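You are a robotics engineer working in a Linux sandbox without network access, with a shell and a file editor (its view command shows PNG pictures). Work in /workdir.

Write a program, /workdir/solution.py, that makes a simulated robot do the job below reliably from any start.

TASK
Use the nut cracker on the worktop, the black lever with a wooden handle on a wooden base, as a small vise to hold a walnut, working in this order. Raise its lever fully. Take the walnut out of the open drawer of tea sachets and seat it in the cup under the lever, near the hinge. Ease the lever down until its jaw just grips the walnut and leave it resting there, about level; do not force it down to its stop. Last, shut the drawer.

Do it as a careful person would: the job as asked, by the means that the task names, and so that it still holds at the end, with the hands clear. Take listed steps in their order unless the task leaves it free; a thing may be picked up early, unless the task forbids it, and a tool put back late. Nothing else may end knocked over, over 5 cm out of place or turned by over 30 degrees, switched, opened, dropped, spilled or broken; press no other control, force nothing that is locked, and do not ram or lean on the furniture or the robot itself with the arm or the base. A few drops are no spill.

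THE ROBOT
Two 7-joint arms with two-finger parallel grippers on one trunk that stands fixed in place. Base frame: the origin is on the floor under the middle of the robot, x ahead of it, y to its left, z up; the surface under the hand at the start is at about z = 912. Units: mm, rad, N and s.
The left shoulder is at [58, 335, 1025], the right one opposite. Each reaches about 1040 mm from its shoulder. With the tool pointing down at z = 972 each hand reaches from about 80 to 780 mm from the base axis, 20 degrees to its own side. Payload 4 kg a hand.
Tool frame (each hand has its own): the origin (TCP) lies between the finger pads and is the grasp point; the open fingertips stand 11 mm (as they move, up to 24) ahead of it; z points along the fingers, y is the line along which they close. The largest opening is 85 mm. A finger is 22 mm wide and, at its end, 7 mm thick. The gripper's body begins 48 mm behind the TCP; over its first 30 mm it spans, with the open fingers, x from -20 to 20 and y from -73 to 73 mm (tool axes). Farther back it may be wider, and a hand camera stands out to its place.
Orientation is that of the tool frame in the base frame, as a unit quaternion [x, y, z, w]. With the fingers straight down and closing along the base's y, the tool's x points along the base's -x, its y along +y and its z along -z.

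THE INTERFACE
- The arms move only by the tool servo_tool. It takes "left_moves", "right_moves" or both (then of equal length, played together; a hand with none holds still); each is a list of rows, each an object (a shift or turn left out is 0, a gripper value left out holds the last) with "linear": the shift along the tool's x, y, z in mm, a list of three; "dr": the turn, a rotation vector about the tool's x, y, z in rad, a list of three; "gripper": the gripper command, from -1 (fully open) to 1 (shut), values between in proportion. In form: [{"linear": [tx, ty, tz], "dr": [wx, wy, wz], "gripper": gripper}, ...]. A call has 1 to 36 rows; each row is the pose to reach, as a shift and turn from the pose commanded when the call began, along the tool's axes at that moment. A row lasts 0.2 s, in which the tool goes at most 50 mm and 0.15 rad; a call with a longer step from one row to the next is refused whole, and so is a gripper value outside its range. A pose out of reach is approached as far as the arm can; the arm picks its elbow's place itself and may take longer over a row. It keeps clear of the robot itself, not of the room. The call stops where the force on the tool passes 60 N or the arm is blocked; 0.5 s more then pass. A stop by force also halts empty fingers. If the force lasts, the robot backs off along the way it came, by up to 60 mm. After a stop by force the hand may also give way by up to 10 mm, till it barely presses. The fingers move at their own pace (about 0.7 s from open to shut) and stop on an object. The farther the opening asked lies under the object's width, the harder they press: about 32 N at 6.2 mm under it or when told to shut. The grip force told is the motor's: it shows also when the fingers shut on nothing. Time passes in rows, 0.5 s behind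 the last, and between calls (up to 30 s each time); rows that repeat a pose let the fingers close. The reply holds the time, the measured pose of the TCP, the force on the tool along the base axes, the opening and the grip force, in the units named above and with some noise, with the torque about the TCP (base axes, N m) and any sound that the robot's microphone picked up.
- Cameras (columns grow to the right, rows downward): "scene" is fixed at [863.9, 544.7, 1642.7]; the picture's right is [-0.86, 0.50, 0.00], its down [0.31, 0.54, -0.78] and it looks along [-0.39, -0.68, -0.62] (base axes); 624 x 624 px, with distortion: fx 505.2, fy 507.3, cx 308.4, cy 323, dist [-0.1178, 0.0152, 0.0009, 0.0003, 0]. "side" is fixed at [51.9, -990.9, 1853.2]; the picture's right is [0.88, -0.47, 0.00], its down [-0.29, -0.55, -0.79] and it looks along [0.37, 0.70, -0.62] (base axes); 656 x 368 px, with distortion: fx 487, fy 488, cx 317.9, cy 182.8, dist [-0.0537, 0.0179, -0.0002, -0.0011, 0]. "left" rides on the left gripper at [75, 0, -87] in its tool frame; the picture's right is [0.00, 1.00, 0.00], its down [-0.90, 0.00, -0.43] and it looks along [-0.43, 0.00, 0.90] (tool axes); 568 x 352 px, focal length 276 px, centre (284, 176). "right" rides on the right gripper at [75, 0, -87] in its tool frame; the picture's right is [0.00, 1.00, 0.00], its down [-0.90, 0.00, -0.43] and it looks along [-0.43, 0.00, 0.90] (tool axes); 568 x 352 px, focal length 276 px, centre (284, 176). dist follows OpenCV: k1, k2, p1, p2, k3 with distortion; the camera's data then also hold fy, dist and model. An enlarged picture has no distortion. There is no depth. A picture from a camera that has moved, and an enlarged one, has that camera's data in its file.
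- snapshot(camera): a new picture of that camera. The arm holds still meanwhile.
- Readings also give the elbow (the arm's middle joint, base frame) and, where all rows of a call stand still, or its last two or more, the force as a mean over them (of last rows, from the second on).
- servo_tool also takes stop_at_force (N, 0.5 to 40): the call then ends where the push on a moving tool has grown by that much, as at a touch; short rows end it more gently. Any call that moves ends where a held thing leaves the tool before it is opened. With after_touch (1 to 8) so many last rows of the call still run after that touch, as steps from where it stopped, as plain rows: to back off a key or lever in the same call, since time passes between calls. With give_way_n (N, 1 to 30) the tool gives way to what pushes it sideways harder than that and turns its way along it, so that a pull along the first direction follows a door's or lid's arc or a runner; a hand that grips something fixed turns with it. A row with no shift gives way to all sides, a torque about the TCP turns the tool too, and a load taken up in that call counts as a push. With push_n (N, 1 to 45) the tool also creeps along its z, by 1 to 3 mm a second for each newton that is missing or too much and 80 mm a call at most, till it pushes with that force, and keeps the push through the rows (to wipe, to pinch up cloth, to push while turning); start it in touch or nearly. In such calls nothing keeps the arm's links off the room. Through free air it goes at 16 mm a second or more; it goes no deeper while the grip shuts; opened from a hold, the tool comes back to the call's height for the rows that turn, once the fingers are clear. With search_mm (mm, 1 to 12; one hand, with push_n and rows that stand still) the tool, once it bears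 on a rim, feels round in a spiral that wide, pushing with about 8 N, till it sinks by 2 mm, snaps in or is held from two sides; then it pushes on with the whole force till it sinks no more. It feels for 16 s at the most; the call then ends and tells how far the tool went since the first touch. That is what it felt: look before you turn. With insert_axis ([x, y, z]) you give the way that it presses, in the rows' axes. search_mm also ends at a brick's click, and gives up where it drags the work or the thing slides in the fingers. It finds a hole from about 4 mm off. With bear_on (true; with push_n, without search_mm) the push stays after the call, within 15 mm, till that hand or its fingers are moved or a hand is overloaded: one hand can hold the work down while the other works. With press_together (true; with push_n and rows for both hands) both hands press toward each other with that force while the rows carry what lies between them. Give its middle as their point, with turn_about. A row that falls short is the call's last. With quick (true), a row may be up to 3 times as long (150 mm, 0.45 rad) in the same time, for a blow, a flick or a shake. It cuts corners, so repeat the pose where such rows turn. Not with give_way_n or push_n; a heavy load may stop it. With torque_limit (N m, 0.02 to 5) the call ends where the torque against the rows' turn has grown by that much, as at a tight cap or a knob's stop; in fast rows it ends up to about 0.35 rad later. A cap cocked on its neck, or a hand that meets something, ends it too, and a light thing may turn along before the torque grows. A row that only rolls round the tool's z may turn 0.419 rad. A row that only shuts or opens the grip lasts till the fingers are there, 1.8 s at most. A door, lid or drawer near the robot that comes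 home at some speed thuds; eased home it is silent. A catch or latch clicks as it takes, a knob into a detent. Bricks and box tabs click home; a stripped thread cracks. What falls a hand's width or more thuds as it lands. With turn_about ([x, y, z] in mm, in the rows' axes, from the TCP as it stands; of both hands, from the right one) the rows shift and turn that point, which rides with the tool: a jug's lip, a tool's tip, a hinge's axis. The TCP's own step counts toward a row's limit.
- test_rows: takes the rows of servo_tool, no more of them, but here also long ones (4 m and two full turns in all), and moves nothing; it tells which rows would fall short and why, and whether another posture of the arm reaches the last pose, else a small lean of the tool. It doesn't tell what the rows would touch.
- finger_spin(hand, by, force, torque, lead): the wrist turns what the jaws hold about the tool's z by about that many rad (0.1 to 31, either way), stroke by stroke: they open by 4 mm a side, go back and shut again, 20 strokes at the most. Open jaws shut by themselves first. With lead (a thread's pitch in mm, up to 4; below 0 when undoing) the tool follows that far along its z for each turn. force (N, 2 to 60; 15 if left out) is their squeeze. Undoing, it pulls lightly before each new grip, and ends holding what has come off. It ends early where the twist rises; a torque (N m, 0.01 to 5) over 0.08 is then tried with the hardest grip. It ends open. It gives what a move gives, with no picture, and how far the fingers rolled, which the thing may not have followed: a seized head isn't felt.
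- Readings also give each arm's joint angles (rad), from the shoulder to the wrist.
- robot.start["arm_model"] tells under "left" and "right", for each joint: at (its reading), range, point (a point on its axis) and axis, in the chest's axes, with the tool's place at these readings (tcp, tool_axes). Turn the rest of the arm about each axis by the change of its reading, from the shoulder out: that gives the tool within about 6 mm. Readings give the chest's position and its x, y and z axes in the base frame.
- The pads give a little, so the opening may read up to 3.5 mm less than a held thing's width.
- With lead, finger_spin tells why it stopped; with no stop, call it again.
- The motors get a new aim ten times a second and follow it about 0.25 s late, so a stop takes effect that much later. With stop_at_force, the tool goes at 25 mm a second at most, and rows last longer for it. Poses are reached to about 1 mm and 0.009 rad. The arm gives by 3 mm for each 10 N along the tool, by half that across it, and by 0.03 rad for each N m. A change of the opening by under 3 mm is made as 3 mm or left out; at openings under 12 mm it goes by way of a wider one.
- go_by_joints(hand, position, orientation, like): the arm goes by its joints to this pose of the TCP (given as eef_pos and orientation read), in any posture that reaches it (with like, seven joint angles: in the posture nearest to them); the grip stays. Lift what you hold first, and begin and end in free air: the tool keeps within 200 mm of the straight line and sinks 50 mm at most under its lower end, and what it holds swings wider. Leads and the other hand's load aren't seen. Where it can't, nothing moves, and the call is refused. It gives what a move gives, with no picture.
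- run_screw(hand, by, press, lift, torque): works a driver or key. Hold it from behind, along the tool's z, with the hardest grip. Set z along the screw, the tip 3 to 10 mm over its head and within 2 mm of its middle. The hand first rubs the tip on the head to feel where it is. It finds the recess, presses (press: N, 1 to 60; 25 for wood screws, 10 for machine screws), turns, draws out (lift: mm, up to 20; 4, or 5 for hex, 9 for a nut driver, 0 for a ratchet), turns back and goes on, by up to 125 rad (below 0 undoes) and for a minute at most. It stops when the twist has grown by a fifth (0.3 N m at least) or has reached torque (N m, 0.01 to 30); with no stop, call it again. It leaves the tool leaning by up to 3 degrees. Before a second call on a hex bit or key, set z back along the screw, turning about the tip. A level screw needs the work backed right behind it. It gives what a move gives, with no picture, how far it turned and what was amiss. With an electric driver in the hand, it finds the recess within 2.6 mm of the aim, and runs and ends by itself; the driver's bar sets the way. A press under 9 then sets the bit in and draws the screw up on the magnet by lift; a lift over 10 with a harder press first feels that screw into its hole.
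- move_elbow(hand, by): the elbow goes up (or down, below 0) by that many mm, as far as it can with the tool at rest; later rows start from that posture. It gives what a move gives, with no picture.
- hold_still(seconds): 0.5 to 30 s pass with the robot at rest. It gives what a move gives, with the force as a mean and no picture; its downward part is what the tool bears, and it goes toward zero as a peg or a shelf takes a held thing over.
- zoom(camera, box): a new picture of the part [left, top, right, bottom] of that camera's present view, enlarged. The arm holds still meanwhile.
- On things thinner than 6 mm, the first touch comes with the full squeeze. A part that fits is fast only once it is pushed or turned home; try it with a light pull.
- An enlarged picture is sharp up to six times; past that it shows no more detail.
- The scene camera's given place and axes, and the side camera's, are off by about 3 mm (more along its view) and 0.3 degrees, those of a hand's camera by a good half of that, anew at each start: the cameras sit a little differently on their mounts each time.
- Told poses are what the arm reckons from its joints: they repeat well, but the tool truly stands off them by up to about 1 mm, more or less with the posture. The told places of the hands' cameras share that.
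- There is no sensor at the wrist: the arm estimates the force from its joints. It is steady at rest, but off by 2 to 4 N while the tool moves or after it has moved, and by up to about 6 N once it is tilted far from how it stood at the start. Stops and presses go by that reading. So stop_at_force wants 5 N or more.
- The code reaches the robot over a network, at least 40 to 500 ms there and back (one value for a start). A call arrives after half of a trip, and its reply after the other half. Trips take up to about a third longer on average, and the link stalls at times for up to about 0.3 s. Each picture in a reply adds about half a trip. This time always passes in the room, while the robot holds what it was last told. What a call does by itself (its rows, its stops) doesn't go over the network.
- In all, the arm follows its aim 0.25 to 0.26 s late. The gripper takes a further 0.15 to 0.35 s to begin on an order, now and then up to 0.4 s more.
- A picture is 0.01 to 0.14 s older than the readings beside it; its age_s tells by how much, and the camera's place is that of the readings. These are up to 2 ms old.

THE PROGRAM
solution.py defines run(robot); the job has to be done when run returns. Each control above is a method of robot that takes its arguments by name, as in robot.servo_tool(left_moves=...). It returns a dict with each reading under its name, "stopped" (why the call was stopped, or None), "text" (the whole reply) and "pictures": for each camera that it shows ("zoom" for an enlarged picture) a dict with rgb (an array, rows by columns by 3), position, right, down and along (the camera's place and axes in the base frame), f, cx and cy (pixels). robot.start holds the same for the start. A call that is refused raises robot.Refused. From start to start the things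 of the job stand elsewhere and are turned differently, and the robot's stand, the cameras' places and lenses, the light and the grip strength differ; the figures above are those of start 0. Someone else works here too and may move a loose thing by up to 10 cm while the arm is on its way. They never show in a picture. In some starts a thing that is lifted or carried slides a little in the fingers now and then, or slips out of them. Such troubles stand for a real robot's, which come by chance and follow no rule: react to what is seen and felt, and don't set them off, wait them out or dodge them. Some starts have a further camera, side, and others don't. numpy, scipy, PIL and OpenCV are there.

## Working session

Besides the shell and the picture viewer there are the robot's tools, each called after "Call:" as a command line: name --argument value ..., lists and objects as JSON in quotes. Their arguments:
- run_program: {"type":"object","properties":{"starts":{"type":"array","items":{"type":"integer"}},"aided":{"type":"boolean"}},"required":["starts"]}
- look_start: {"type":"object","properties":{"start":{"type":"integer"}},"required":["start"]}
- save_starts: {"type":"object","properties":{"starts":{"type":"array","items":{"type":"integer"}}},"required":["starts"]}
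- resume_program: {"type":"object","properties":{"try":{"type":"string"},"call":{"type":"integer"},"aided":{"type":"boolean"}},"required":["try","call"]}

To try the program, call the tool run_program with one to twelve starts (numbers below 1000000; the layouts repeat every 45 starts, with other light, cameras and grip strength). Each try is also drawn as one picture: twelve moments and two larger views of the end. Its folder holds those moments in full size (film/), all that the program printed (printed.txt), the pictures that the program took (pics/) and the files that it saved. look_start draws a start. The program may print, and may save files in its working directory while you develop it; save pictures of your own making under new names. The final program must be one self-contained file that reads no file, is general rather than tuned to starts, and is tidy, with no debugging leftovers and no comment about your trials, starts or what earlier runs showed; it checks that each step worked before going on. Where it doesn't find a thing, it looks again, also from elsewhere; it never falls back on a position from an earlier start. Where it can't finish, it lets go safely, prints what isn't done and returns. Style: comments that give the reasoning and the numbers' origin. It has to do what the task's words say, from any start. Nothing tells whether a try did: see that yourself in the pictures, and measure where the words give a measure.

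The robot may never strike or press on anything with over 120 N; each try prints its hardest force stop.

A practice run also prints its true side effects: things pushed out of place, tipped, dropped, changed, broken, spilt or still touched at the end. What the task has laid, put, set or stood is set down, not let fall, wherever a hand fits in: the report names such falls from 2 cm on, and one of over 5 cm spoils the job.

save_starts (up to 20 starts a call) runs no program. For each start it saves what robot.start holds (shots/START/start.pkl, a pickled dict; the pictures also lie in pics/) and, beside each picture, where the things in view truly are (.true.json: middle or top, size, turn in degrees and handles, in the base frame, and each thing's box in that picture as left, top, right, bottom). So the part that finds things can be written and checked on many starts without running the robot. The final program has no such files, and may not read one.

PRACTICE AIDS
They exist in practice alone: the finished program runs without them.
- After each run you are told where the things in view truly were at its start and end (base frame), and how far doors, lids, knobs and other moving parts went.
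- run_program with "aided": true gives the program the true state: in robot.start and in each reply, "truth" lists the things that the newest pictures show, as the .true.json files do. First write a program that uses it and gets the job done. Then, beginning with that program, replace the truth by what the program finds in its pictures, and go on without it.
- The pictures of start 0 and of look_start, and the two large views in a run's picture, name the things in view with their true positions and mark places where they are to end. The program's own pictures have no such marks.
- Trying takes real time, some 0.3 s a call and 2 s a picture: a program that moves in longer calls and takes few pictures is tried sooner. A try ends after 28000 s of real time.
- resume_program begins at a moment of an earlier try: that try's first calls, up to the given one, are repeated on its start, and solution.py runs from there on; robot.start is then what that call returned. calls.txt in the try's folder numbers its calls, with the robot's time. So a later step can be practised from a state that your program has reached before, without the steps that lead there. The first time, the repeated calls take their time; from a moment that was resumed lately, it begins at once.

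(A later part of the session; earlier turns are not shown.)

```bash
cd /workdir; ls runs runs/008_start50; for s in 86 55 73 69 65 50; do echo == $s; f=$(find runs/008_start$s -name out.txt); grep -E "^(park|grasp|inhand|lift|up2|down .*stopped|ease|touch|shut|home|REF)|snap (side29|side80 |down|placed|home)|reach|leant|heard" $f | sed 's/ q\[.*el\[[^]]*\]//; s/stopped in row \([0-9]*\).*asked.*got/STOP \1/' | cut -c1-130; done
```

```text
runs:
004_start0
005_start0
006_start0
007_start17
008_start50
008_start55
008_start65
008_start69
008_start73
008_start86

runs/008_start50:
calls.txt
film
film.png
log.json
out.txt
pics
printed.txt
solution.py
== 86
park     t5 p[78 439 1335] e0.5 F[-1.7 -0.6 -2.4] w85.2/0.0  
lift     t28 p[521 114 1102] e1.3 F[-3.7 0.7 -3.3] w24.0/22.2  
  snap side29 piv [721.2, 114.6, 975.0] 30.4 wal [433.5, 675.3, 766.0] 0 dr 250.0
up2      t49 p[698 111 1169] e1.3 F[-5.8 2.4 0.5] w40.4/2.1  
  snap side80 piv [723.4, 115.3, 975.0] 80.0 wal [433.5, 675.3, 766.0] 0 dr 250.0
grasp (30, 60, 0, 8, 12, np.float64(3.0)) [ 0.8  1.3  0.   1.1  2.   0.5 -2.3]
inhand [-1.9 -0.5 17. ]
inhand [-2.1 -1.1 17.1]
down     t96 p[665 114 964] e4.6 F[0.2 2.6 -0.6] w32.4/31.4 STOP 9 
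  snap down piv [723.4, 115.3, 975.0] 80.0 wal [678.8, 114.6, 955.0] 0 dr 250.0
  snap placed piv [723.4, 115.3, 975.0] 80.0 wal [678.1, 112.4, 951.0] 0 dr 250.0
ease     t147 p[501 116 1011] e9.1 F[0.1 1.4 1.6] w0.0/30.4 STOP 22 
touch    t184 p[202 497 814] e1.9 F[-4.4 1.6 -2.4] w0.0/28.9  
shut     t189 p[411 495 810] e1.3 F[-1.2 1.8 -1.4] w0.0/28.7  
home0    t191 p[434 494 811] e1.3 F[-1.2 1.5 -0.9] w0.0/28.9  ['heard: thud']
home     t196 p[442 494 811] e11.4 F[-2.6 0.1 -0.6] w0.0/28.9 STOP 20 
  snap home piv [723.4, 115.3, 975.0] -0.4 wal [678.1, 112.4, 951.0] 0 dr -0.0
== 55
park     t17 p[78 438 1335] e0.2 F[-1.5 -0.5 -1.0] w85.3/0.0  
lift     t41 p[482 200 1102] e0.7 F[-2.3 -1.8 -1.3] w24.1/24.4  
  snap side29 piv [681.7, 200.8, 975.0] 29.8 wal [354.3, 664.0, 766.0] 0 dr 250.0
up2      t64 p[658 197 1169] e1.2 F[-5.2 1.7 1.4] w40.0/1.8  
  snap side80 piv [684.5, 200.8, 975.0] 80.0 wal [354.3, 664.0, 766.0] 0 dr 250.0
grasp (10, 45, 0, 27, 29, np.float64(3.0)) [ 0.7  1.2  0.   1.1  0.6  0.2 -0.7]
inhand [-0.9 -0.1 19.5]
inhand [-0.3 -0.2 17.3]
down     t108 p[627 200 967] e5.3 F[-2.3 -0.7 2.1] w32.0/26.0 STOP 9 
  snap down piv [684.5, 200.8, 975.0] 80.0 wal [639.2, 199.4, 955.0] 10 dr 250.0
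  snap placed piv [684.5, 200.8, 975.0] 80.0 wal [639.9, 204.4, 951.0] 0 dr 250.0
ease     t161 p[462 199 1010] e8.3 F[-1.3 -1.1 2.9] w0.0/20.6 STOP 24 
touch    t200 p[203 497 814] e1.4 F[-5.9 -0.2 -0.3] w0.0/23.1  
shut     t205 p[411 493 811] e1.9 F[-2.7 -1.8 -0.6] w0.0/23.3  
home0    t208 p[434 495 810] e0.7 F[-4.1 -2.1 0.9] w0.0/23.2  ['heard: thud']
home     t213 p[441 494 811] e12.3 F[-3.5 -1.8 1.5] w0.0/23.6 STOP 20 
  snap home piv [684.5, 200.8, 975.0] -0.3 wal [639.9, 204.4, 951.0] 1 dr -0.0
== 73
park     t5 p[77 439 1335] e0.5 F[-1.3 -3.2 -1.0] w85.3/0.1  
lift     t27 p[521 342 1101] e1.4 F[-0.2 -3.0 -0.1] w24.1/19.2  
  snap side29 piv [721.2, 342.2, 975.0] 29.9 wal [386.8, 610.2, 766.0] 0 dr 250.0
up2      t48 p[697 339 1169] e2.0 F[-3.2 0.2 -1.0] w40.3/1.3  
  snap side80 piv [722.7, 342.2, 975.0] 80.0 wal [386.8, 610.2, 766.0] 0 dr 250.0
grasp (60, 45, 0, 61, 22, np.float64(3.0)) [ 0.9  1.3  0.   0.7  0.9  1.  -1.6]
inhand [-2.  -0.1 17.8]
inhand [-1.3  0.2 18. ]
down     t87 p[666 342 967] e3.6 F[2.3 0.7 1.2] w29.3/23.2 STOP 10 
  snap down piv [722.7, 342.2, 975.0] 80.0 wal [677.4, 342.2, 953.0] 0 dr 250.0
  snap placed piv [722.7, 342.2, 975.0] 80.0 wal [677.4, 340.8, 951.0] 0 dr 250.0
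ease     t134 p[501 342 1011] e9.2 F[3.3 0.7 3.8] w0.0/31.7 STOP 23 
touch    t170 p[202 497 814] e1.8 F[-0.5 1.2 -1.7] w0.0/22.7  
shut     t174 p[412 494 810] e2.1 F[-0.1 1.2 0.8] w0.0/22.3  
home0    t176 p[433 495 810] e0.8 F[1.5 3.2 0.0] w0.0/22.8  ['heard: thud']
home     t181 p[441 494 810] e11.9 F[1.0 1.6 0.0] w0.0/22.5 STOP 20 
  snap home piv [722.7, 342.2, 975.0] -0.4 wal [677.4, 340.8, 951.0] 1 dr -0.0
== 69
park     t2 p[77 438 1336] e0.8 F[-0.1 -0.0 0.9] w85.3/0.0  
lift     t18 p[665 151 1102] e0.8 F[-2.1 0.0 -0.7] w24.1/19.2  
  snap side29 piv [864.8, 150.6, 975.0] 30.2 wal [401.6, 538.8, 766.0] 0 dr 250.0
up2      t40 p[842 147 1169] e0.8 F[-3.5 -2.7 -3.5] w40.7/1.6  
  snap side80 piv [867.6, 150.6, 975.0] 80.0 wal [401.6, 538.8, 766.0] 0 dr 250.0
grasp (50, 45, 0, 55, 0, np.float64(3.0)) [ 0.9  1.1  0.   1.3  1.2  0.7 -2. ]
inhand [-2.2  0.7 17.9]
inhand [-1.  -0.  16.6]
down     t86 p[812 150 967] e5.3 F[-0.3 3.0 3.5] w32.4/22.4 STOP 11 
  snap down piv [867.6, 150.6, 975.0] 80.0 wal [822.4, 150.6, 955.0] 4 dr 250.0
  snap placed piv [867.6, 150.6, 975.0] 80.0 wal [822.4, 152.0, 951.0] 0 dr 250.0
ease     t136 p[645 151 1011] e8.9 F[0.1 0.6 3.3] w0.0/15.3 STOP 23 
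touch    t176 p[251 448 815] e2.3 F[-4.9 1.6 -0.5] w0.0/20.1  
shut     t180 p[462 444 812] e2.8 F[0.6 2.7 0.2] w0.0/20.4  
home0    t182 p[482 445 810] e0.3 F[1.1 1.9 -0.2] w0.0/20.3  ['heard: thud']
home     t187 p[491 445 811] e11.8 F[0.1 1.4 0.2] w0.0/19.8 STOP 20 
  snap home piv [867.6, 150.6, 975.0] -0.4 wal [822.4, 152.0, 951.0] 1 dr -0.0
== 65
park     t5 p[78 438 1335] e0.2 F[-0.6 -2.0 0.6] w85.1/0.1  
lift     t29 p[492 200 1102] e1.0 F[-2.1 -0.9 -1.8] w24.1/25.2  
  snap side29 piv [691.6, 200.8, 975.0] 30.3 wal [434.9, 675.3, 766.0] 0 dr 250.0
up2      t52 p[668 197 1168] e1.3 F[-2.3 2.4 -2.0] w40.0/0.9  
  snap side80 piv [693.7, 200.1, 975.0] 80.0 wal [434.9, 675.3, 766.0] 0 dr 250.0
grasp (30, 60, 0, 8, 10, np.float64(3.0)) [ 0.8  1.3  0.   1.1  2.   0.5 -2.3]
inhand [-1.8  0.1 17. ]
inhand [-1.   0.1 16. ]
down     t98 p[635 200 963] e4.6 F[1.9 0.9 -0.3] w28.8/39.5 STOP 10 
  snap down piv [693.7, 200.1, 975.0] 80.0 wal [647.7, 200.8, 955.0] 7 dr 250.0
  snap placed piv [693.0, 199.4, 975.0] 80.0 wal [647.7, 207.9, 952.0] 37 dr 250.0
ease     t153 p[470 200 1011] e9.5 F[2.2 -0.6 1.0] w0.0/34.7 STOP 22 
touch    t193 p[202 497 815] e2.1 F[-3.8 -0.0 -2.8] w0.0/34.7  
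shut     t197 p[411 494 810] e0.8 F[-1.9 0.8 -3.1] w0.0/34.1  
home0    t199 p[435 494 811] e1.6 F[0.8 -0.6 -1.4] w0.0/34.6  ['heard: thud']
home     t204 p[441 495 810] e12.1 F[0.3 -2.0 -1.8] w0.0/34.3 STOP 19 
  snap home piv [693.0, 199.4, 975.0] -0.5 wal [648.4, 207.2, 951.0] 43 dr -0.0
== 50
park     t5 p[77 438 1335] e0.5 F[0.1 0.8 -0.1] w85.2/0.1  
lift     t27 p[594 201 1101] e2.2 F[-2.3 -0.1 -0.1] w24.0/17.8  
  snap side29 piv [794.1, 200.1, 975.0] 30.0 wal [392.4, 683.8, 766.0] 0 dr 250.0
up2      t48 p[771 196 1169] e0.8 F[-1.0 0.7 -1.2] w40.8/1.1  
  snap side80 piv [796.2, 200.8, 975.0] 80.0 wal [392.4, 683.8, 766.0] 0 dr 250.0
grasp (10, 55, 0, 8, 17, np.float64(3.0)) [ 0.7  1.2  0.   1.1  2.8  0.2 -2.8]
inhand [-1.2 -0.2 19.9]
inhand [-1.  -0.5 19.6]
down     t92 p[736 200 965] e3.3 F[-0.5 0.2 -0.8] w29.1/24.1 STOP 10 
  snap down piv [796.2, 200.8, 975.0] 80.0 wal [751.7, 200.1, 953.0] 2 dr 250.0
  snap placed piv [796.2, 200.8, 975.0] 80.0 wal [750.9, 199.4, 951.0] 0 dr 250.0
ease     t141 p[574 201 1010] e8.7 F[-0.2 0.1 2.1] w0.0/16.0 STOP 23 
touch    t178 p[202 497 814] e2.6 F[-3.1 -1.1 0.1] w0.0/20.5  
shut     t182 p[412 495 811] e1.5 F[-2.6 1.9 0.4] w0.0/20.8  
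home0    t184 p[435 495 811] e1.5 F[0.1 1.0 0.7] w0.0/20.6  ['heard: thud']
home     t189 p[441 494 811] e12.4 F[-1.3 -0.0 -0.2] w0.0/20.4 STOP 18 
  snap home piv [796.2, 200.8, 975.0] -0.4 wal [750.9, 199.4, 951.0] 0 dr -0.0
```

```bash
cd /workdir; ls; ls dev runs; cat dev/lib.py; cat dev/aided.py
```

```text
dev
pics
runs
shots
solution.py
start0
dev:
aided.py
base.py
gs.py
kin.py
lib.py
m_left.png
m_right.png
m_scene.png
m_side.png
mont.py
o.png
t1.py
tab.py

runs:
004_start0
005_start0
006_start0
007_start17
008_start50
008_start55
008_start65
008_start69
008_start73
008_start86
import pickle,json,glob,numpy as np,cv2,os
U=np.array([1,-1,0])/2**.5; V=np.array([1,1,0])/2**.5; Z=np.array([0,0,1.])
def K(p): p=np.asarray(p,float); return np.stack([p@U,p@V,p[...,2]],-1)
def B(k): k=np.asarray(k,float); return k[...,0:1]*U+k[...,1:2]*V+k[...,2:3]*Z
def start(i): return pickle.load(open(f'/workdir/shots/{i}/start.pkl','rb'))
def truth(i):
    T={}
    for f in glob.glob(f'/workdir/shots/{i}/pics/*.true.json'):
        for t in json.load(open(f))['things']:
            T.setdefault(t['name'],t)
    return T
def loadpic(path):
    p=json.load(open(path.replace('.png','.json')))
    for k in('position','right','down','along','dist'):
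        if k in p: p[k]=np.array(p[k],float)
    p['rgb']=cv2.imread(path)[:,:,::-1].copy()
    return p
def proj(p,X):
    d=np.asarray(X,float)-p['position']
    z=d@p['along']; x=d@p['right']/z; y=d@p['down']/z
    if 'dist' in p and p['dist'] is not None:
        k1,k2,p1,p2,k3=p['dist']; r2=x*x+y*y; g=1+k1*r2+k2*r2**2+k3*r2**3
        x,y=x*g+2*p1*x*y+p2*(r2+2*x*x), y*g+p1*(r2+2*y*y)+2*p2*x*y
    return np.stack([p['cx']+p['f']*x,p['cy']+p.get('fy',p['f'])*y],-1)
def ray(p,px):
    px=np.asarray(px,float)
    x=(px[...,0]-p['cx'])/p['f']; y=(px[...,1]-p['cy'])/p.get('fy',p['f'])
    if 'dist' in p and p['dist'] is not None:
        k1,k2,p1,p2,k3=p['dist']; x0,y0=x,y
        for _ in range(15):
            r2=x*x+y*y; g=1+k1*r2+k2*r2**2+k3*r2**3
            x,y=(x0-2*p1*x*y-p2*(r2+2*x*x))/g,(y0-p1*(r2+2*y*y)-2*p2*x*y)/g
    d=p['along']+x[...,None]*p['right']+y[...,None]*p['down']
    return d/np.linalg.norm(d,axis=-1,keepdims=True)
def onplane(p,px,n,c):
    d=ray(p,px); t=(c-p['position']@n)/(d@n)
    return p['position']+t[...,None]*d
def tri(obs):
    A=np.zeros((3,3));b=np.zeros(3)
    for p,px in obs:
        d=ray(p,px);M=np.eye(3)-np.outer(d,d);A+=M;b+=M@p['position']
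    return np.linalg.solve(A,b)
def gamma(im,g=0.6): return (255*(im/255.)**g).astype(np.uint8)
def grid(ims,cols,out=None,labels=None):
    H=max(i.shape[0] for i in ims);W=max(i.shape[1] for i in ims)
    rows=(len(ims)+cols-1)//cols
    M=np.zeros((rows*H,cols*W,3),np.uint8)
    for k,im in enumerate(ims):
        im=np.ascontiguousarray(im)
        if labels: cv2.putText(im,str(labels[k]),(4,14),0,0.5,(255,255,0),1)
        M[k//cols*H:k//cols*H+im.shape[0],k%cols*W:k%cols*W+im.shape[1]]=im
    if out: cv2.imwrite(out,M[:,:,::-1])
    return M
def ortho(p,o,ex,ey,xr,yr,s=2,tick=20,g=0.6):
    xs=np.arange(xr[0],xr[1],1/s); ys=np.arange(yr[1],yr[0],-1/s)
    X=o+xs[None,:,None]*ex+ys[:,None,None]*ey
    m=proj(p,X).astype(np.float32)
    m[((X-p['position'])@p['along'])<1]=-10
    im=gamma(cv2.remap(p['rgb'],m[...,0]-0.5,m[...,1]-0.5,cv2.INTER_CUBIC),g)
    if tick:
        ov=im.copy()
        for x in range(int(np.ceil(xr[0]/tick))*tick,int(xr[1]),tick):
            c=int((x-xr[0])*s); cv2.line(ov,(c,0),(c,im.shape[0]),(0,255,255),1); cv2.putText(im,str(x),(c+1,10),0,0.35,(255,0,0),1);cv2.putText(ov,str(x),(c+1,10),0,0.35,(255,0,0),1)
        for y in range(int(np.ceil(yr[0]/tick))*tick,int(yr[1]),tick):
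            r=int((yr[1]-y)*s); cv2.line(ov,(0,r),(im.shape[1],r),(0,255,255),1); cv2.putText(im,str(y),(1,r-1),0,0.35,(255,0,0),1);cv2.putText(ov,str(y),(1,r-1),0,0.35,(255,0,0),1)
        im=cv2.addWeighted(im,0.7,ov,0.3,0)
    return im
def runpics(d):
    L=json.load(open(glob.glob(d+'/**/log.json',recursive=True)[0]))
    fs=[f for f in sorted(glob.glob(d+'/pics/*.png')) if not os.path.basename(f).startswith('000')]
    assert len(fs)==len(L),(len(fs),len(L))
    out={}
    for f,l in zip(fs,L):
        p=loadpic(f); p.update(l); p['position']=np.array(p['position']); p['file']=f
        t=l['tag']
        while t in out: t+="'"
        out[t]=p
    return out
import json
import numpy as np
from scipy.spatial.transform import Rotation as Rot
U=np.array([1,-1,0])/2**.5; V=np.array([1,1,0])/2**.5; UP=Z=np.array([0,0,1.])
def K(p): p=np.array(p); return np.round([p@U,p@V,p[2]],1).tolist()
def unit(v): return v/np.linalg.norm(v)
def frame(z,x):
    z=unit(z); x=unit(x-z*(x@z))
    return np.stack([x,np.cross(z,x),z],1)
def tip(w): return 11+13*np.sqrt(max(0,1-(w/85)**2))
CAM=np.array([75,0,-87.]); CAM_TILT=np.arctan2(0.432,0.902)
def view(target,direction,dist,up):
    C=frame(direction,up); R=C@Rot.from_rotvec([0,CAM_TILT,0]).as_matrix()
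    return target-C[:,2]*dist-R@CAM,R
def leaning(toward,t,roll=0):
    t,roll=np.radians([t,roll])
    return frame(np.sin(t)*toward-np.cos(t)*UP,np.cos(t)*toward+np.sin(t)*UP)@Rot.from_rotvec([0,0,roll]).as_matrix()
def boxpts(x0,x1,y0,y1,z0,z1,s=10):
    g=[np.linspace(a,b,max(2,int(np.ceil((b-a)/s))+1)) for a,b in((x0,x1),(y0,y1),(z0,z1))]
    X=np.stack(np.meshgrid(*g,indexing='ij'),-1); m=np.ones(X.shape[:3],bool); m[1:-1,1:-1,1:-1]=False
    return X[m]
def cyl(r,z0,z1):
    a=np.linspace(0,2*np.pi,16,endpoint=False); zs=np.arange(z0,z1+1,15)
    return np.array([[r*np.cos(t),r*np.sin(t),z] for t in a for z in zs])
def handpts(w):
    t=tip(w); F=[];Bd=[]
    for s in(1,-1):
        f=np.r_[boxpts(-11,11,w/2,w/2+7,t-8,t),boxpts(-11,11,w/2,w/2+14,t-40,t-7)]; F.append(f*[1,s,1])
        for k in np.linspace(0,1,6):
            y=(w/2+20)*(1-k)+70*k; z=(t-42)*(1-k)+(-78)*k
            Bd.append(boxpts(-19,19,y-1,y,z-1,z,20)*[1,s,1])
    Bd+=[boxpts(-20,20,-70,70,-100,-78),boxpts(-30,30,-38,38,-90,-60),cyl(40,-145,-85),cyl(45,-330,-145),boxpts(-50,-28,-20,20,-125,-85),boxpts(62,97,-14,14,-116,-81),boxpts(35,77,-46,46,-168,-140)]
    return np.concatenate(F),np.concatenate(Bd)
BOX=np.array([[-171,400,113,123,740,824],[-171,400,-123,-113,740,824],[-171,-163,-123,123,740,824],[-191,-172,-137,137,730,837],[39,700,-2000,2000,868,912],[78,700,-2000,2000,824,912]],float)
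def clear(P):
    d=np.maximum(BOX[None,:,0::2]-P[:,None],P[:,None]-BOX[None,:,1::2])
    return (np.linalg.norm(np.maximum(d,0),axis=-1)+np.minimum(d.max(-1),0)).min()

SH=np.array([60,-335,1025.])
def posture(p,R):
    w=p-309*R[:,2]-SH; d=min(np.linalg.norm(w),733)
    q1=np.arctan2(w[1],w[0]); q4=np.arccos(np.clip((d*d-421**2-314**2)/(2*421*314),-1,1))
    q2=np.arctan2(np.hypot(w[0],w[1]),w[2])-np.arctan2(314*np.sin(q4),421+314*np.cos(q4))
    e=(Rot.from_euler('ZY',[q1,q2+q4]).inv()*Rot.from_matrix(R)).as_euler('ZYZ')
    return [q1,q2,0,q4,-e[0],e[1],(2*np.pi-e[2])%(2*np.pi)-np.pi]

import builtins
LOG=open('out.txt','w') if __name__!='aided' else None
def print(*a): builtins.print(*a,file=LOG); LOG.flush()
class Rig:
    def __init__(s,robot): s.r=robot; s.last=robot.start; s.T={}; s.log=[]; s.note(robot.start); s.n=0
    def note(s,r):
        for t in r.get('truth',[]): s.T[t['name']]=t
    def pose(s,h): return np.array(s.last[h+'_eef_pos']),Rot.from_quat(s.last[h+'_orientation']).as_matrix()
    def move(s,h,poses,width=None,step=35,turn=0.13,hold=0,tag='',**k):
        pa,Ra=s.pose(h); pts=[]
        for p,R in poses:
            w=Rot.from_matrix(Ra.T@R).as_rotvec()
            n=int(max(1,np.ceil(np.linalg.norm(p-pa)/step),np.ceil(np.linalg.norm(w)/turn)))
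            pts+=[(pa+(p-pa)*i/n,Ra@Rot.from_rotvec(w*i/n).as_matrix()) for i in range(1,n+1)]
            pa,Ra=p,R
        pts+=pts[-1:]*hold
        p0,R0=s.pose(h)
        for c in range(0,len(pts),36):
            rows=[{'linear':(R0.T@(p-p0)).tolist(),'dr':Rot.from_matrix(R0.T@R).as_rotvec().tolist()} for p,R in pts[c:c+36]]
            if width is not None: rows[0]['gripper']=float(np.clip(1-2*width/85,-1,1))
            s.last=s.r.servo_tool(**{h+'_moves':rows},**k)
            p0,R0=pts[c:c+36][-1]
            if c+36>=len(pts) or s.last['stopped'] or 'reach' in s.last['text']: s.show(h,tag,p0)
            if s.last['stopped']: break
        return s.last
    def hop(s,p,R,tag='hop'):
        q=posture(p,R)
        try: s.last=s.r.go_by_joints(hand='right',position=p.tolist(),orientation=Rot.from_matrix(R).as_quat().tolist(),like=[float(x) for x in q])
        except s.r.Refused as e: print('REFUSED',tag,e); return s.move('right',[(p,R)],tag=tag)
        s.show('right','J'+tag,p)
    def grip(s,h,w,tag='grip'): return s.move(h,[s.pose(h)],width=w,hold=1,tag=tag)
    def show(s,h,tag,pa):
        r=s.last
        extra=[l for l in r['text'].split('\n') if not l.startswith(('t:','left_','right_','chest','right joints','left joints','hardest','stops so','stopped in'))]
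        f=lambda v,n=0:' '.join(f'{x:.{n}f}' for x in v)
        print(f"{tag:8s} t{r['t']:.0f} p[{f(K(r[h+'_eef_pos']))}] e{np.linalg.norm(np.array(r[h+'_eef_pos'])-pa):.1f} F[{f(K(r[h+'_wrist_force']),1)}] w{r[h+'_width']}/{r[h+'_grip_force']} q[{f(r[h+'_joint angles'],1)}] el[{f(K(r[h+'_elbow']))}]",r['stopped'] or '',extra or '')
    def snap(s,cam,tag,box=None):
        r=s.r.zoom(camera=cam,box=box) if box else s.r.snapshot(camera=cam)
        s.note(r); pic=list(r['pictures'].values())[0]
        s.log.append(dict(tag=tag,cam=cam,position=np.array(pic['position']).tolist(),f=pic['f'],truth=dict(s.T),seen=[t['name'] for t in r.get('truth',[])],pose=[x.tolist() for x in s.pose(cam)] if cam in('left','right') else None,width=s.last.get(cam+'_width')))
        json.dump(s.log,open('log.json','w'))
        L=s.T['nut cracker lever']
        print('  snap',tag,'piv',K(L['pivot']),L['now'],'wal',K(s.T['walnut']['centre']),s.T['walnut'].get('tilt'),'dr',s.T['toaster drawer']['now'])
    def cracker(s):
        L=s.T['nut cracker lever']; b=unit(np.array(L['axis'])); return np.array(L['pivot']),np.cross(b,UP),b,L['now']

def run(robot):
    g=Rig(robot); h='right'
    def lev(al,r,off=0):
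        al=np.radians(al); return piv+r*(-np.cos(al)*a+np.sin(al)*Z)+off*(np.sin(al)*a+np.cos(al)*Z)
    def fork(al):
        t=np.radians(np.interp(al,[28,80],[20,0])); al=np.radians(al)
        return frame(b*np.cos(t)-np.sin(t)*(np.sin(al)*a+np.cos(al)*Z),np.cos(al)*a-np.sin(al)*Z)
    def fk(x,off,back=0):
        R=fork(x); return lev(x,195)+off*R[:,1]*np.sign(R[:,1]@(a+Z))-R[:,2]*(tip(40)-18+back),R
    def sideview(al): return view(piv-70*a+(30+0.8*max(al,0))*Z,b-0.55*Z-0.2*a,300,a)
    D=np.array(g.T['toaster drawer']['centre']); D[2]=0
    piv,a,b,al=g.cracker()
    lp,lR=g.pose('left')
    g.last=robot.go_by_joints(hand='left',position=[365,255,1335],orientation=Rot.from_matrix(leaning(unit(np.array([1,-0.1,0])),12,180)).as_quat().tolist(),like=[0.25,0,0,0.9,0,2.0,2.9]); g.show('left','park',np.array([365,255,1335]))
    look=view(piv-110*a-40*Z,0.35*a-Z,340,a)
    g.hop(*look,tag='look'); g.snap(h,'look')
    piv,a,b,al=g.cracker()
    R=leaning(a,56); G=lev(al,225)-R[:,2]*(tip(24)-9)
    g.move(h,[(G-R[:,2]*70+30*Z,R)],width=50,tag='pre'); g.snap(h,'prelever')
    piv,a,b,al=g.cracker(); G=lev(al,225)-R[:,2]*(tip(24)-9)
    g.move(h,[(G-R[:,2]*35,R),(G,R)],step=15,tag='at')
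    g.grip(h,19)
    arc=[]
    for x in np.linspace(al,30,12)[1:]:
        R=leaning(a,56-(x-al)); arc.append((lev(x,225)-R[:,2]*(tip(24)-9),R))
    g.move(h,arc,tag='lift')
    g.grip(h,50)
    p,R=g.pose(h)
    g.move(h,[(p-R[:,2]*45-10*a,R),(p-R[:,2]*45-10*a-100*b,R)],tag='off'); g.hop(*sideview(29),tag='side'); g.grip(h,85); g.snap(h,'side29')
    piv,a,b,al=g.cracker()
    g.move(h,[fk(al,0,70)],width=40,tag='prefork')
    g.move(h,[fk(al,0)],step=20,tag='fork')
    g.move(h,[fk(x,8) for x in np.linspace(al,70,12)],tag='up')
    g.move(h,[fk(x,8) for x in np.linspace(70,81,11)[1:]],hold=2,tag='up2')
    g.move(h,[fk(79,8),fk(80,0),fk(80,0,70)],step=25,tag='off'); g.hop(*sideview(80),tag='side'); g.grip(h,85); g.snap(h,'side80')
    piv,a,b,al=g.cracker()
    # to the drawer
    via=(piv-260*a-60*b+130*Z,leaning(unit(a+b),30))
    dl=view(D+751*Z-35*U+10*V,0.05*U+0.03*V-Z,350,unit(0.25*U+V))
    g.hop(*via,tag='via'); g.hop(*dl,tag='drawer'); g.grip(h,85); g.snap(h,'drawer'); g.snap(h,'drawerz',[124,77,444,275])
    W=np.array(g.T['walnut']['centre'])
    M=np.stack([U,V,Z],1); best=None
    F,Bd=handpts(50)
    for az in range(-10,81,10):
        for t in range(45,61,5):
            for roll in range(-20,21,10):
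                R=leaning(np.sin(np.radians(az))*U+np.cos(np.radians(az))*V,t,roll)
                if abs(R[2,1])>0.18: continue
                p=W-R[:,2]*(tip(32)-8)
                low=(F@R.T+p)[:,2].min()-(tip(32)-tip(50))*abs(R[2,2]); p=p+Z*max(3,754.5-low)
                if np.linalg.norm(p-309*R[:,2]-[58,-335,1025])>705: continue
                cf=clear((F@R.T+p-D)@M); cb=clear((Bd@R.T+p-D)@M)
                sc=min(cf+5,cb,20)-0.1*abs(t-45)-10*abs(R[2,1])
                if best is None or sc>best[0]: best=(sc,p,R,(az,t,roll,round(cf),round(cb),round(p[2]-W[2]+R[2,2]*(tip(32)-8),1)))
    _,G,R,info=best; print('grasp',info,np.round(posture(G,R),1))
    g.move(h,[(G-R[:,2]*90+40*Z,R)],width=50,tag='pre'); g.snap(h,'prewal'); 
    W2=np.array(g.T['walnut']['centre']); G=G+W2-W
    g.move(h,[(G-R[:,2]*45+8*Z,R)],step=20,tag='near'); g.snap(h,'nearwal')
    g.move(h,[(G,R)],step=10,tag='at',stop_at_force=10)
    g.grip(h,22); g.snap(h,'held')
    p,R=g.pose(h); inhand=R.T@(np.array(g.T['walnut']['centre'])-p); print('inhand',inhand.round(1))
    piv,a,b,al=g.cracker()
    Rp=Rot.from_rotvec(Z*np.arctan2(np.cross(R[:,1],-b)@Z,R[:,1]@-b)).as_matrix()@R
    def yawed(k): return Rot.from_rotvec(k*Rot.from_matrix(Rp@R.T).as_rotvec()).as_matrix()@R
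    def at(w,R): return w-R@inhand,R
    w1=D-25*U+min(max((W-D)@V,-40),40)*V+860*Z; w2=w1+95*Z
    Rm=yawed(0.2)
    w3=D+130*U+955*Z-30*V
    cup=piv-45*a; cup[2]=950.5
    w4=w3+V*((cup-w3)@V+110)
    g.move(h,[(p-R[:,2]*15+20*Z,R),at(w1,R),at(w2,R)],step=20,tag='out'); g.snap(h,'out')
    g.move(h,[at(w3,Rm),at(w4+10*Z,yawed(0.7)),at(cup-80*a+30*Z,Rp)],step=25,tag='carry'); g.snap(h,'precup')
    p,R=g.pose(h); inhand=R.T@(np.array(g.T['walnut']['centre'])-p); print('inhand',inhand.round(1))
    piv,a,b,al=g.cracker(); cup=piv-45*a; cup[2]=950.5
    g.move(h,[at(cup+22*Z,Rp)],step=15,tag='over'); g.snap(h,'over')
    g.move(h,[at(cup+9*Z,Rp)],step=5,tag='d0');g.move(h,[at(cup-1*Z,Rp)],step=1,stop_at_force=5,tag='down'); g.snap(h,'down')
    g.grip(h,g.last['right_width']+4); robot.hold_still(seconds=0.5); g.grip(h,46)
    p,R=g.pose(h)
    g.move(h,[(p+6*Z-5*a,R),(p+25*Z-60*R[:,2],R)],step=15,tag='off'); g.snap(h,'placed')
    p,R=g.pose(h)
    g.move(h,[(p-60*a-130*b+60*Z,R)],tag='off',width=60); g.hop(*sideview(80),tag='side'); g.grip(h,85); g.snap(h,'side80b')
    piv,a,b,al=g.cracker()
    g.move(h,[fk(al,0,70)],width=40,tag='prefork')
    g.move(h,[fk(al,0)],step=20,tag='fork')
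    g.move(h,[fk(x,-8) for x in np.linspace(al,28,16)],tag='down')
    g.move(h,[fk(28,0),fk(28,0,70)],step=25,tag='off'); g.hop(*sideview(28),tag='side'); g.grip(h,85); g.snap(h,'side28')
    piv,a,b,al=g.cracker()
    R=leaning(a,30)
    def push(x,off=0): return lev(x,220,12+off)+11*R[:,0]-24*R[:,2],R
    g.hop(push(al,25)[0]-100*b,R,tag='beside')
    g.move(h,[push(al,25)],width=0,tag='prepush'); g.snap(h,'prepush')
    g.move(h,[push(x) for x in np.linspace(al,8,8)],hold=2,tag='push')
    g.move(h,[push(x) for x in np.linspace(8,-3,25)[1:]],stop_at_force=6,tag='ease'); g.snap(h,'pushing')
    p,R=g.pose(h)
    g.move(h,[(p+40*Z,R),(p+80*Z-100*b,R)],width=60,tag='off'); g.hop(*sideview(0),tag='side'); g.grip(h,85); g.snap(h,'side0')
    # drawer
    g.hop(*via,tag='via')
    dv=view(D+790*Z-50*U,0.45*U+0.3*V-Z,340,unit(0.7*U+V))
    g.hop(*dv,tag='dview'); g.grip(h,85); g.snap(h,'dview')
    def dp(du,t,up=0):
        R=leaning(unit(U+0.6*V),t,180); return D+du*U-92*V+(795+up)*Z-24*R[:,2],R
    g.hop(*dp(-240,35,130),tag='above')
    g.move(h,[dp(-240,35)],width=0,tag='predr')
    g.move(h,[dp(-185,35)],step=5,tag='touch',hold=2)
    g.move(h,[dp(25,50)],step=14,tag='shut',hold=2)
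    g.move(h,[dp(48,50)],step=3,stop_at_force=12,tag='home0');g.move(h,[dp(68,50)],step=1,stop_at_force=12,tag='home'); g.snap(h,'home')
    p,R=g.pose(h)
    g.move(h,[(p-80*U+20*Z,R),(p-160*U+180*Z,R)],width=85,tag='off'); g.hop(*dv,tag='dview'); g.snap(h,'shut')
```

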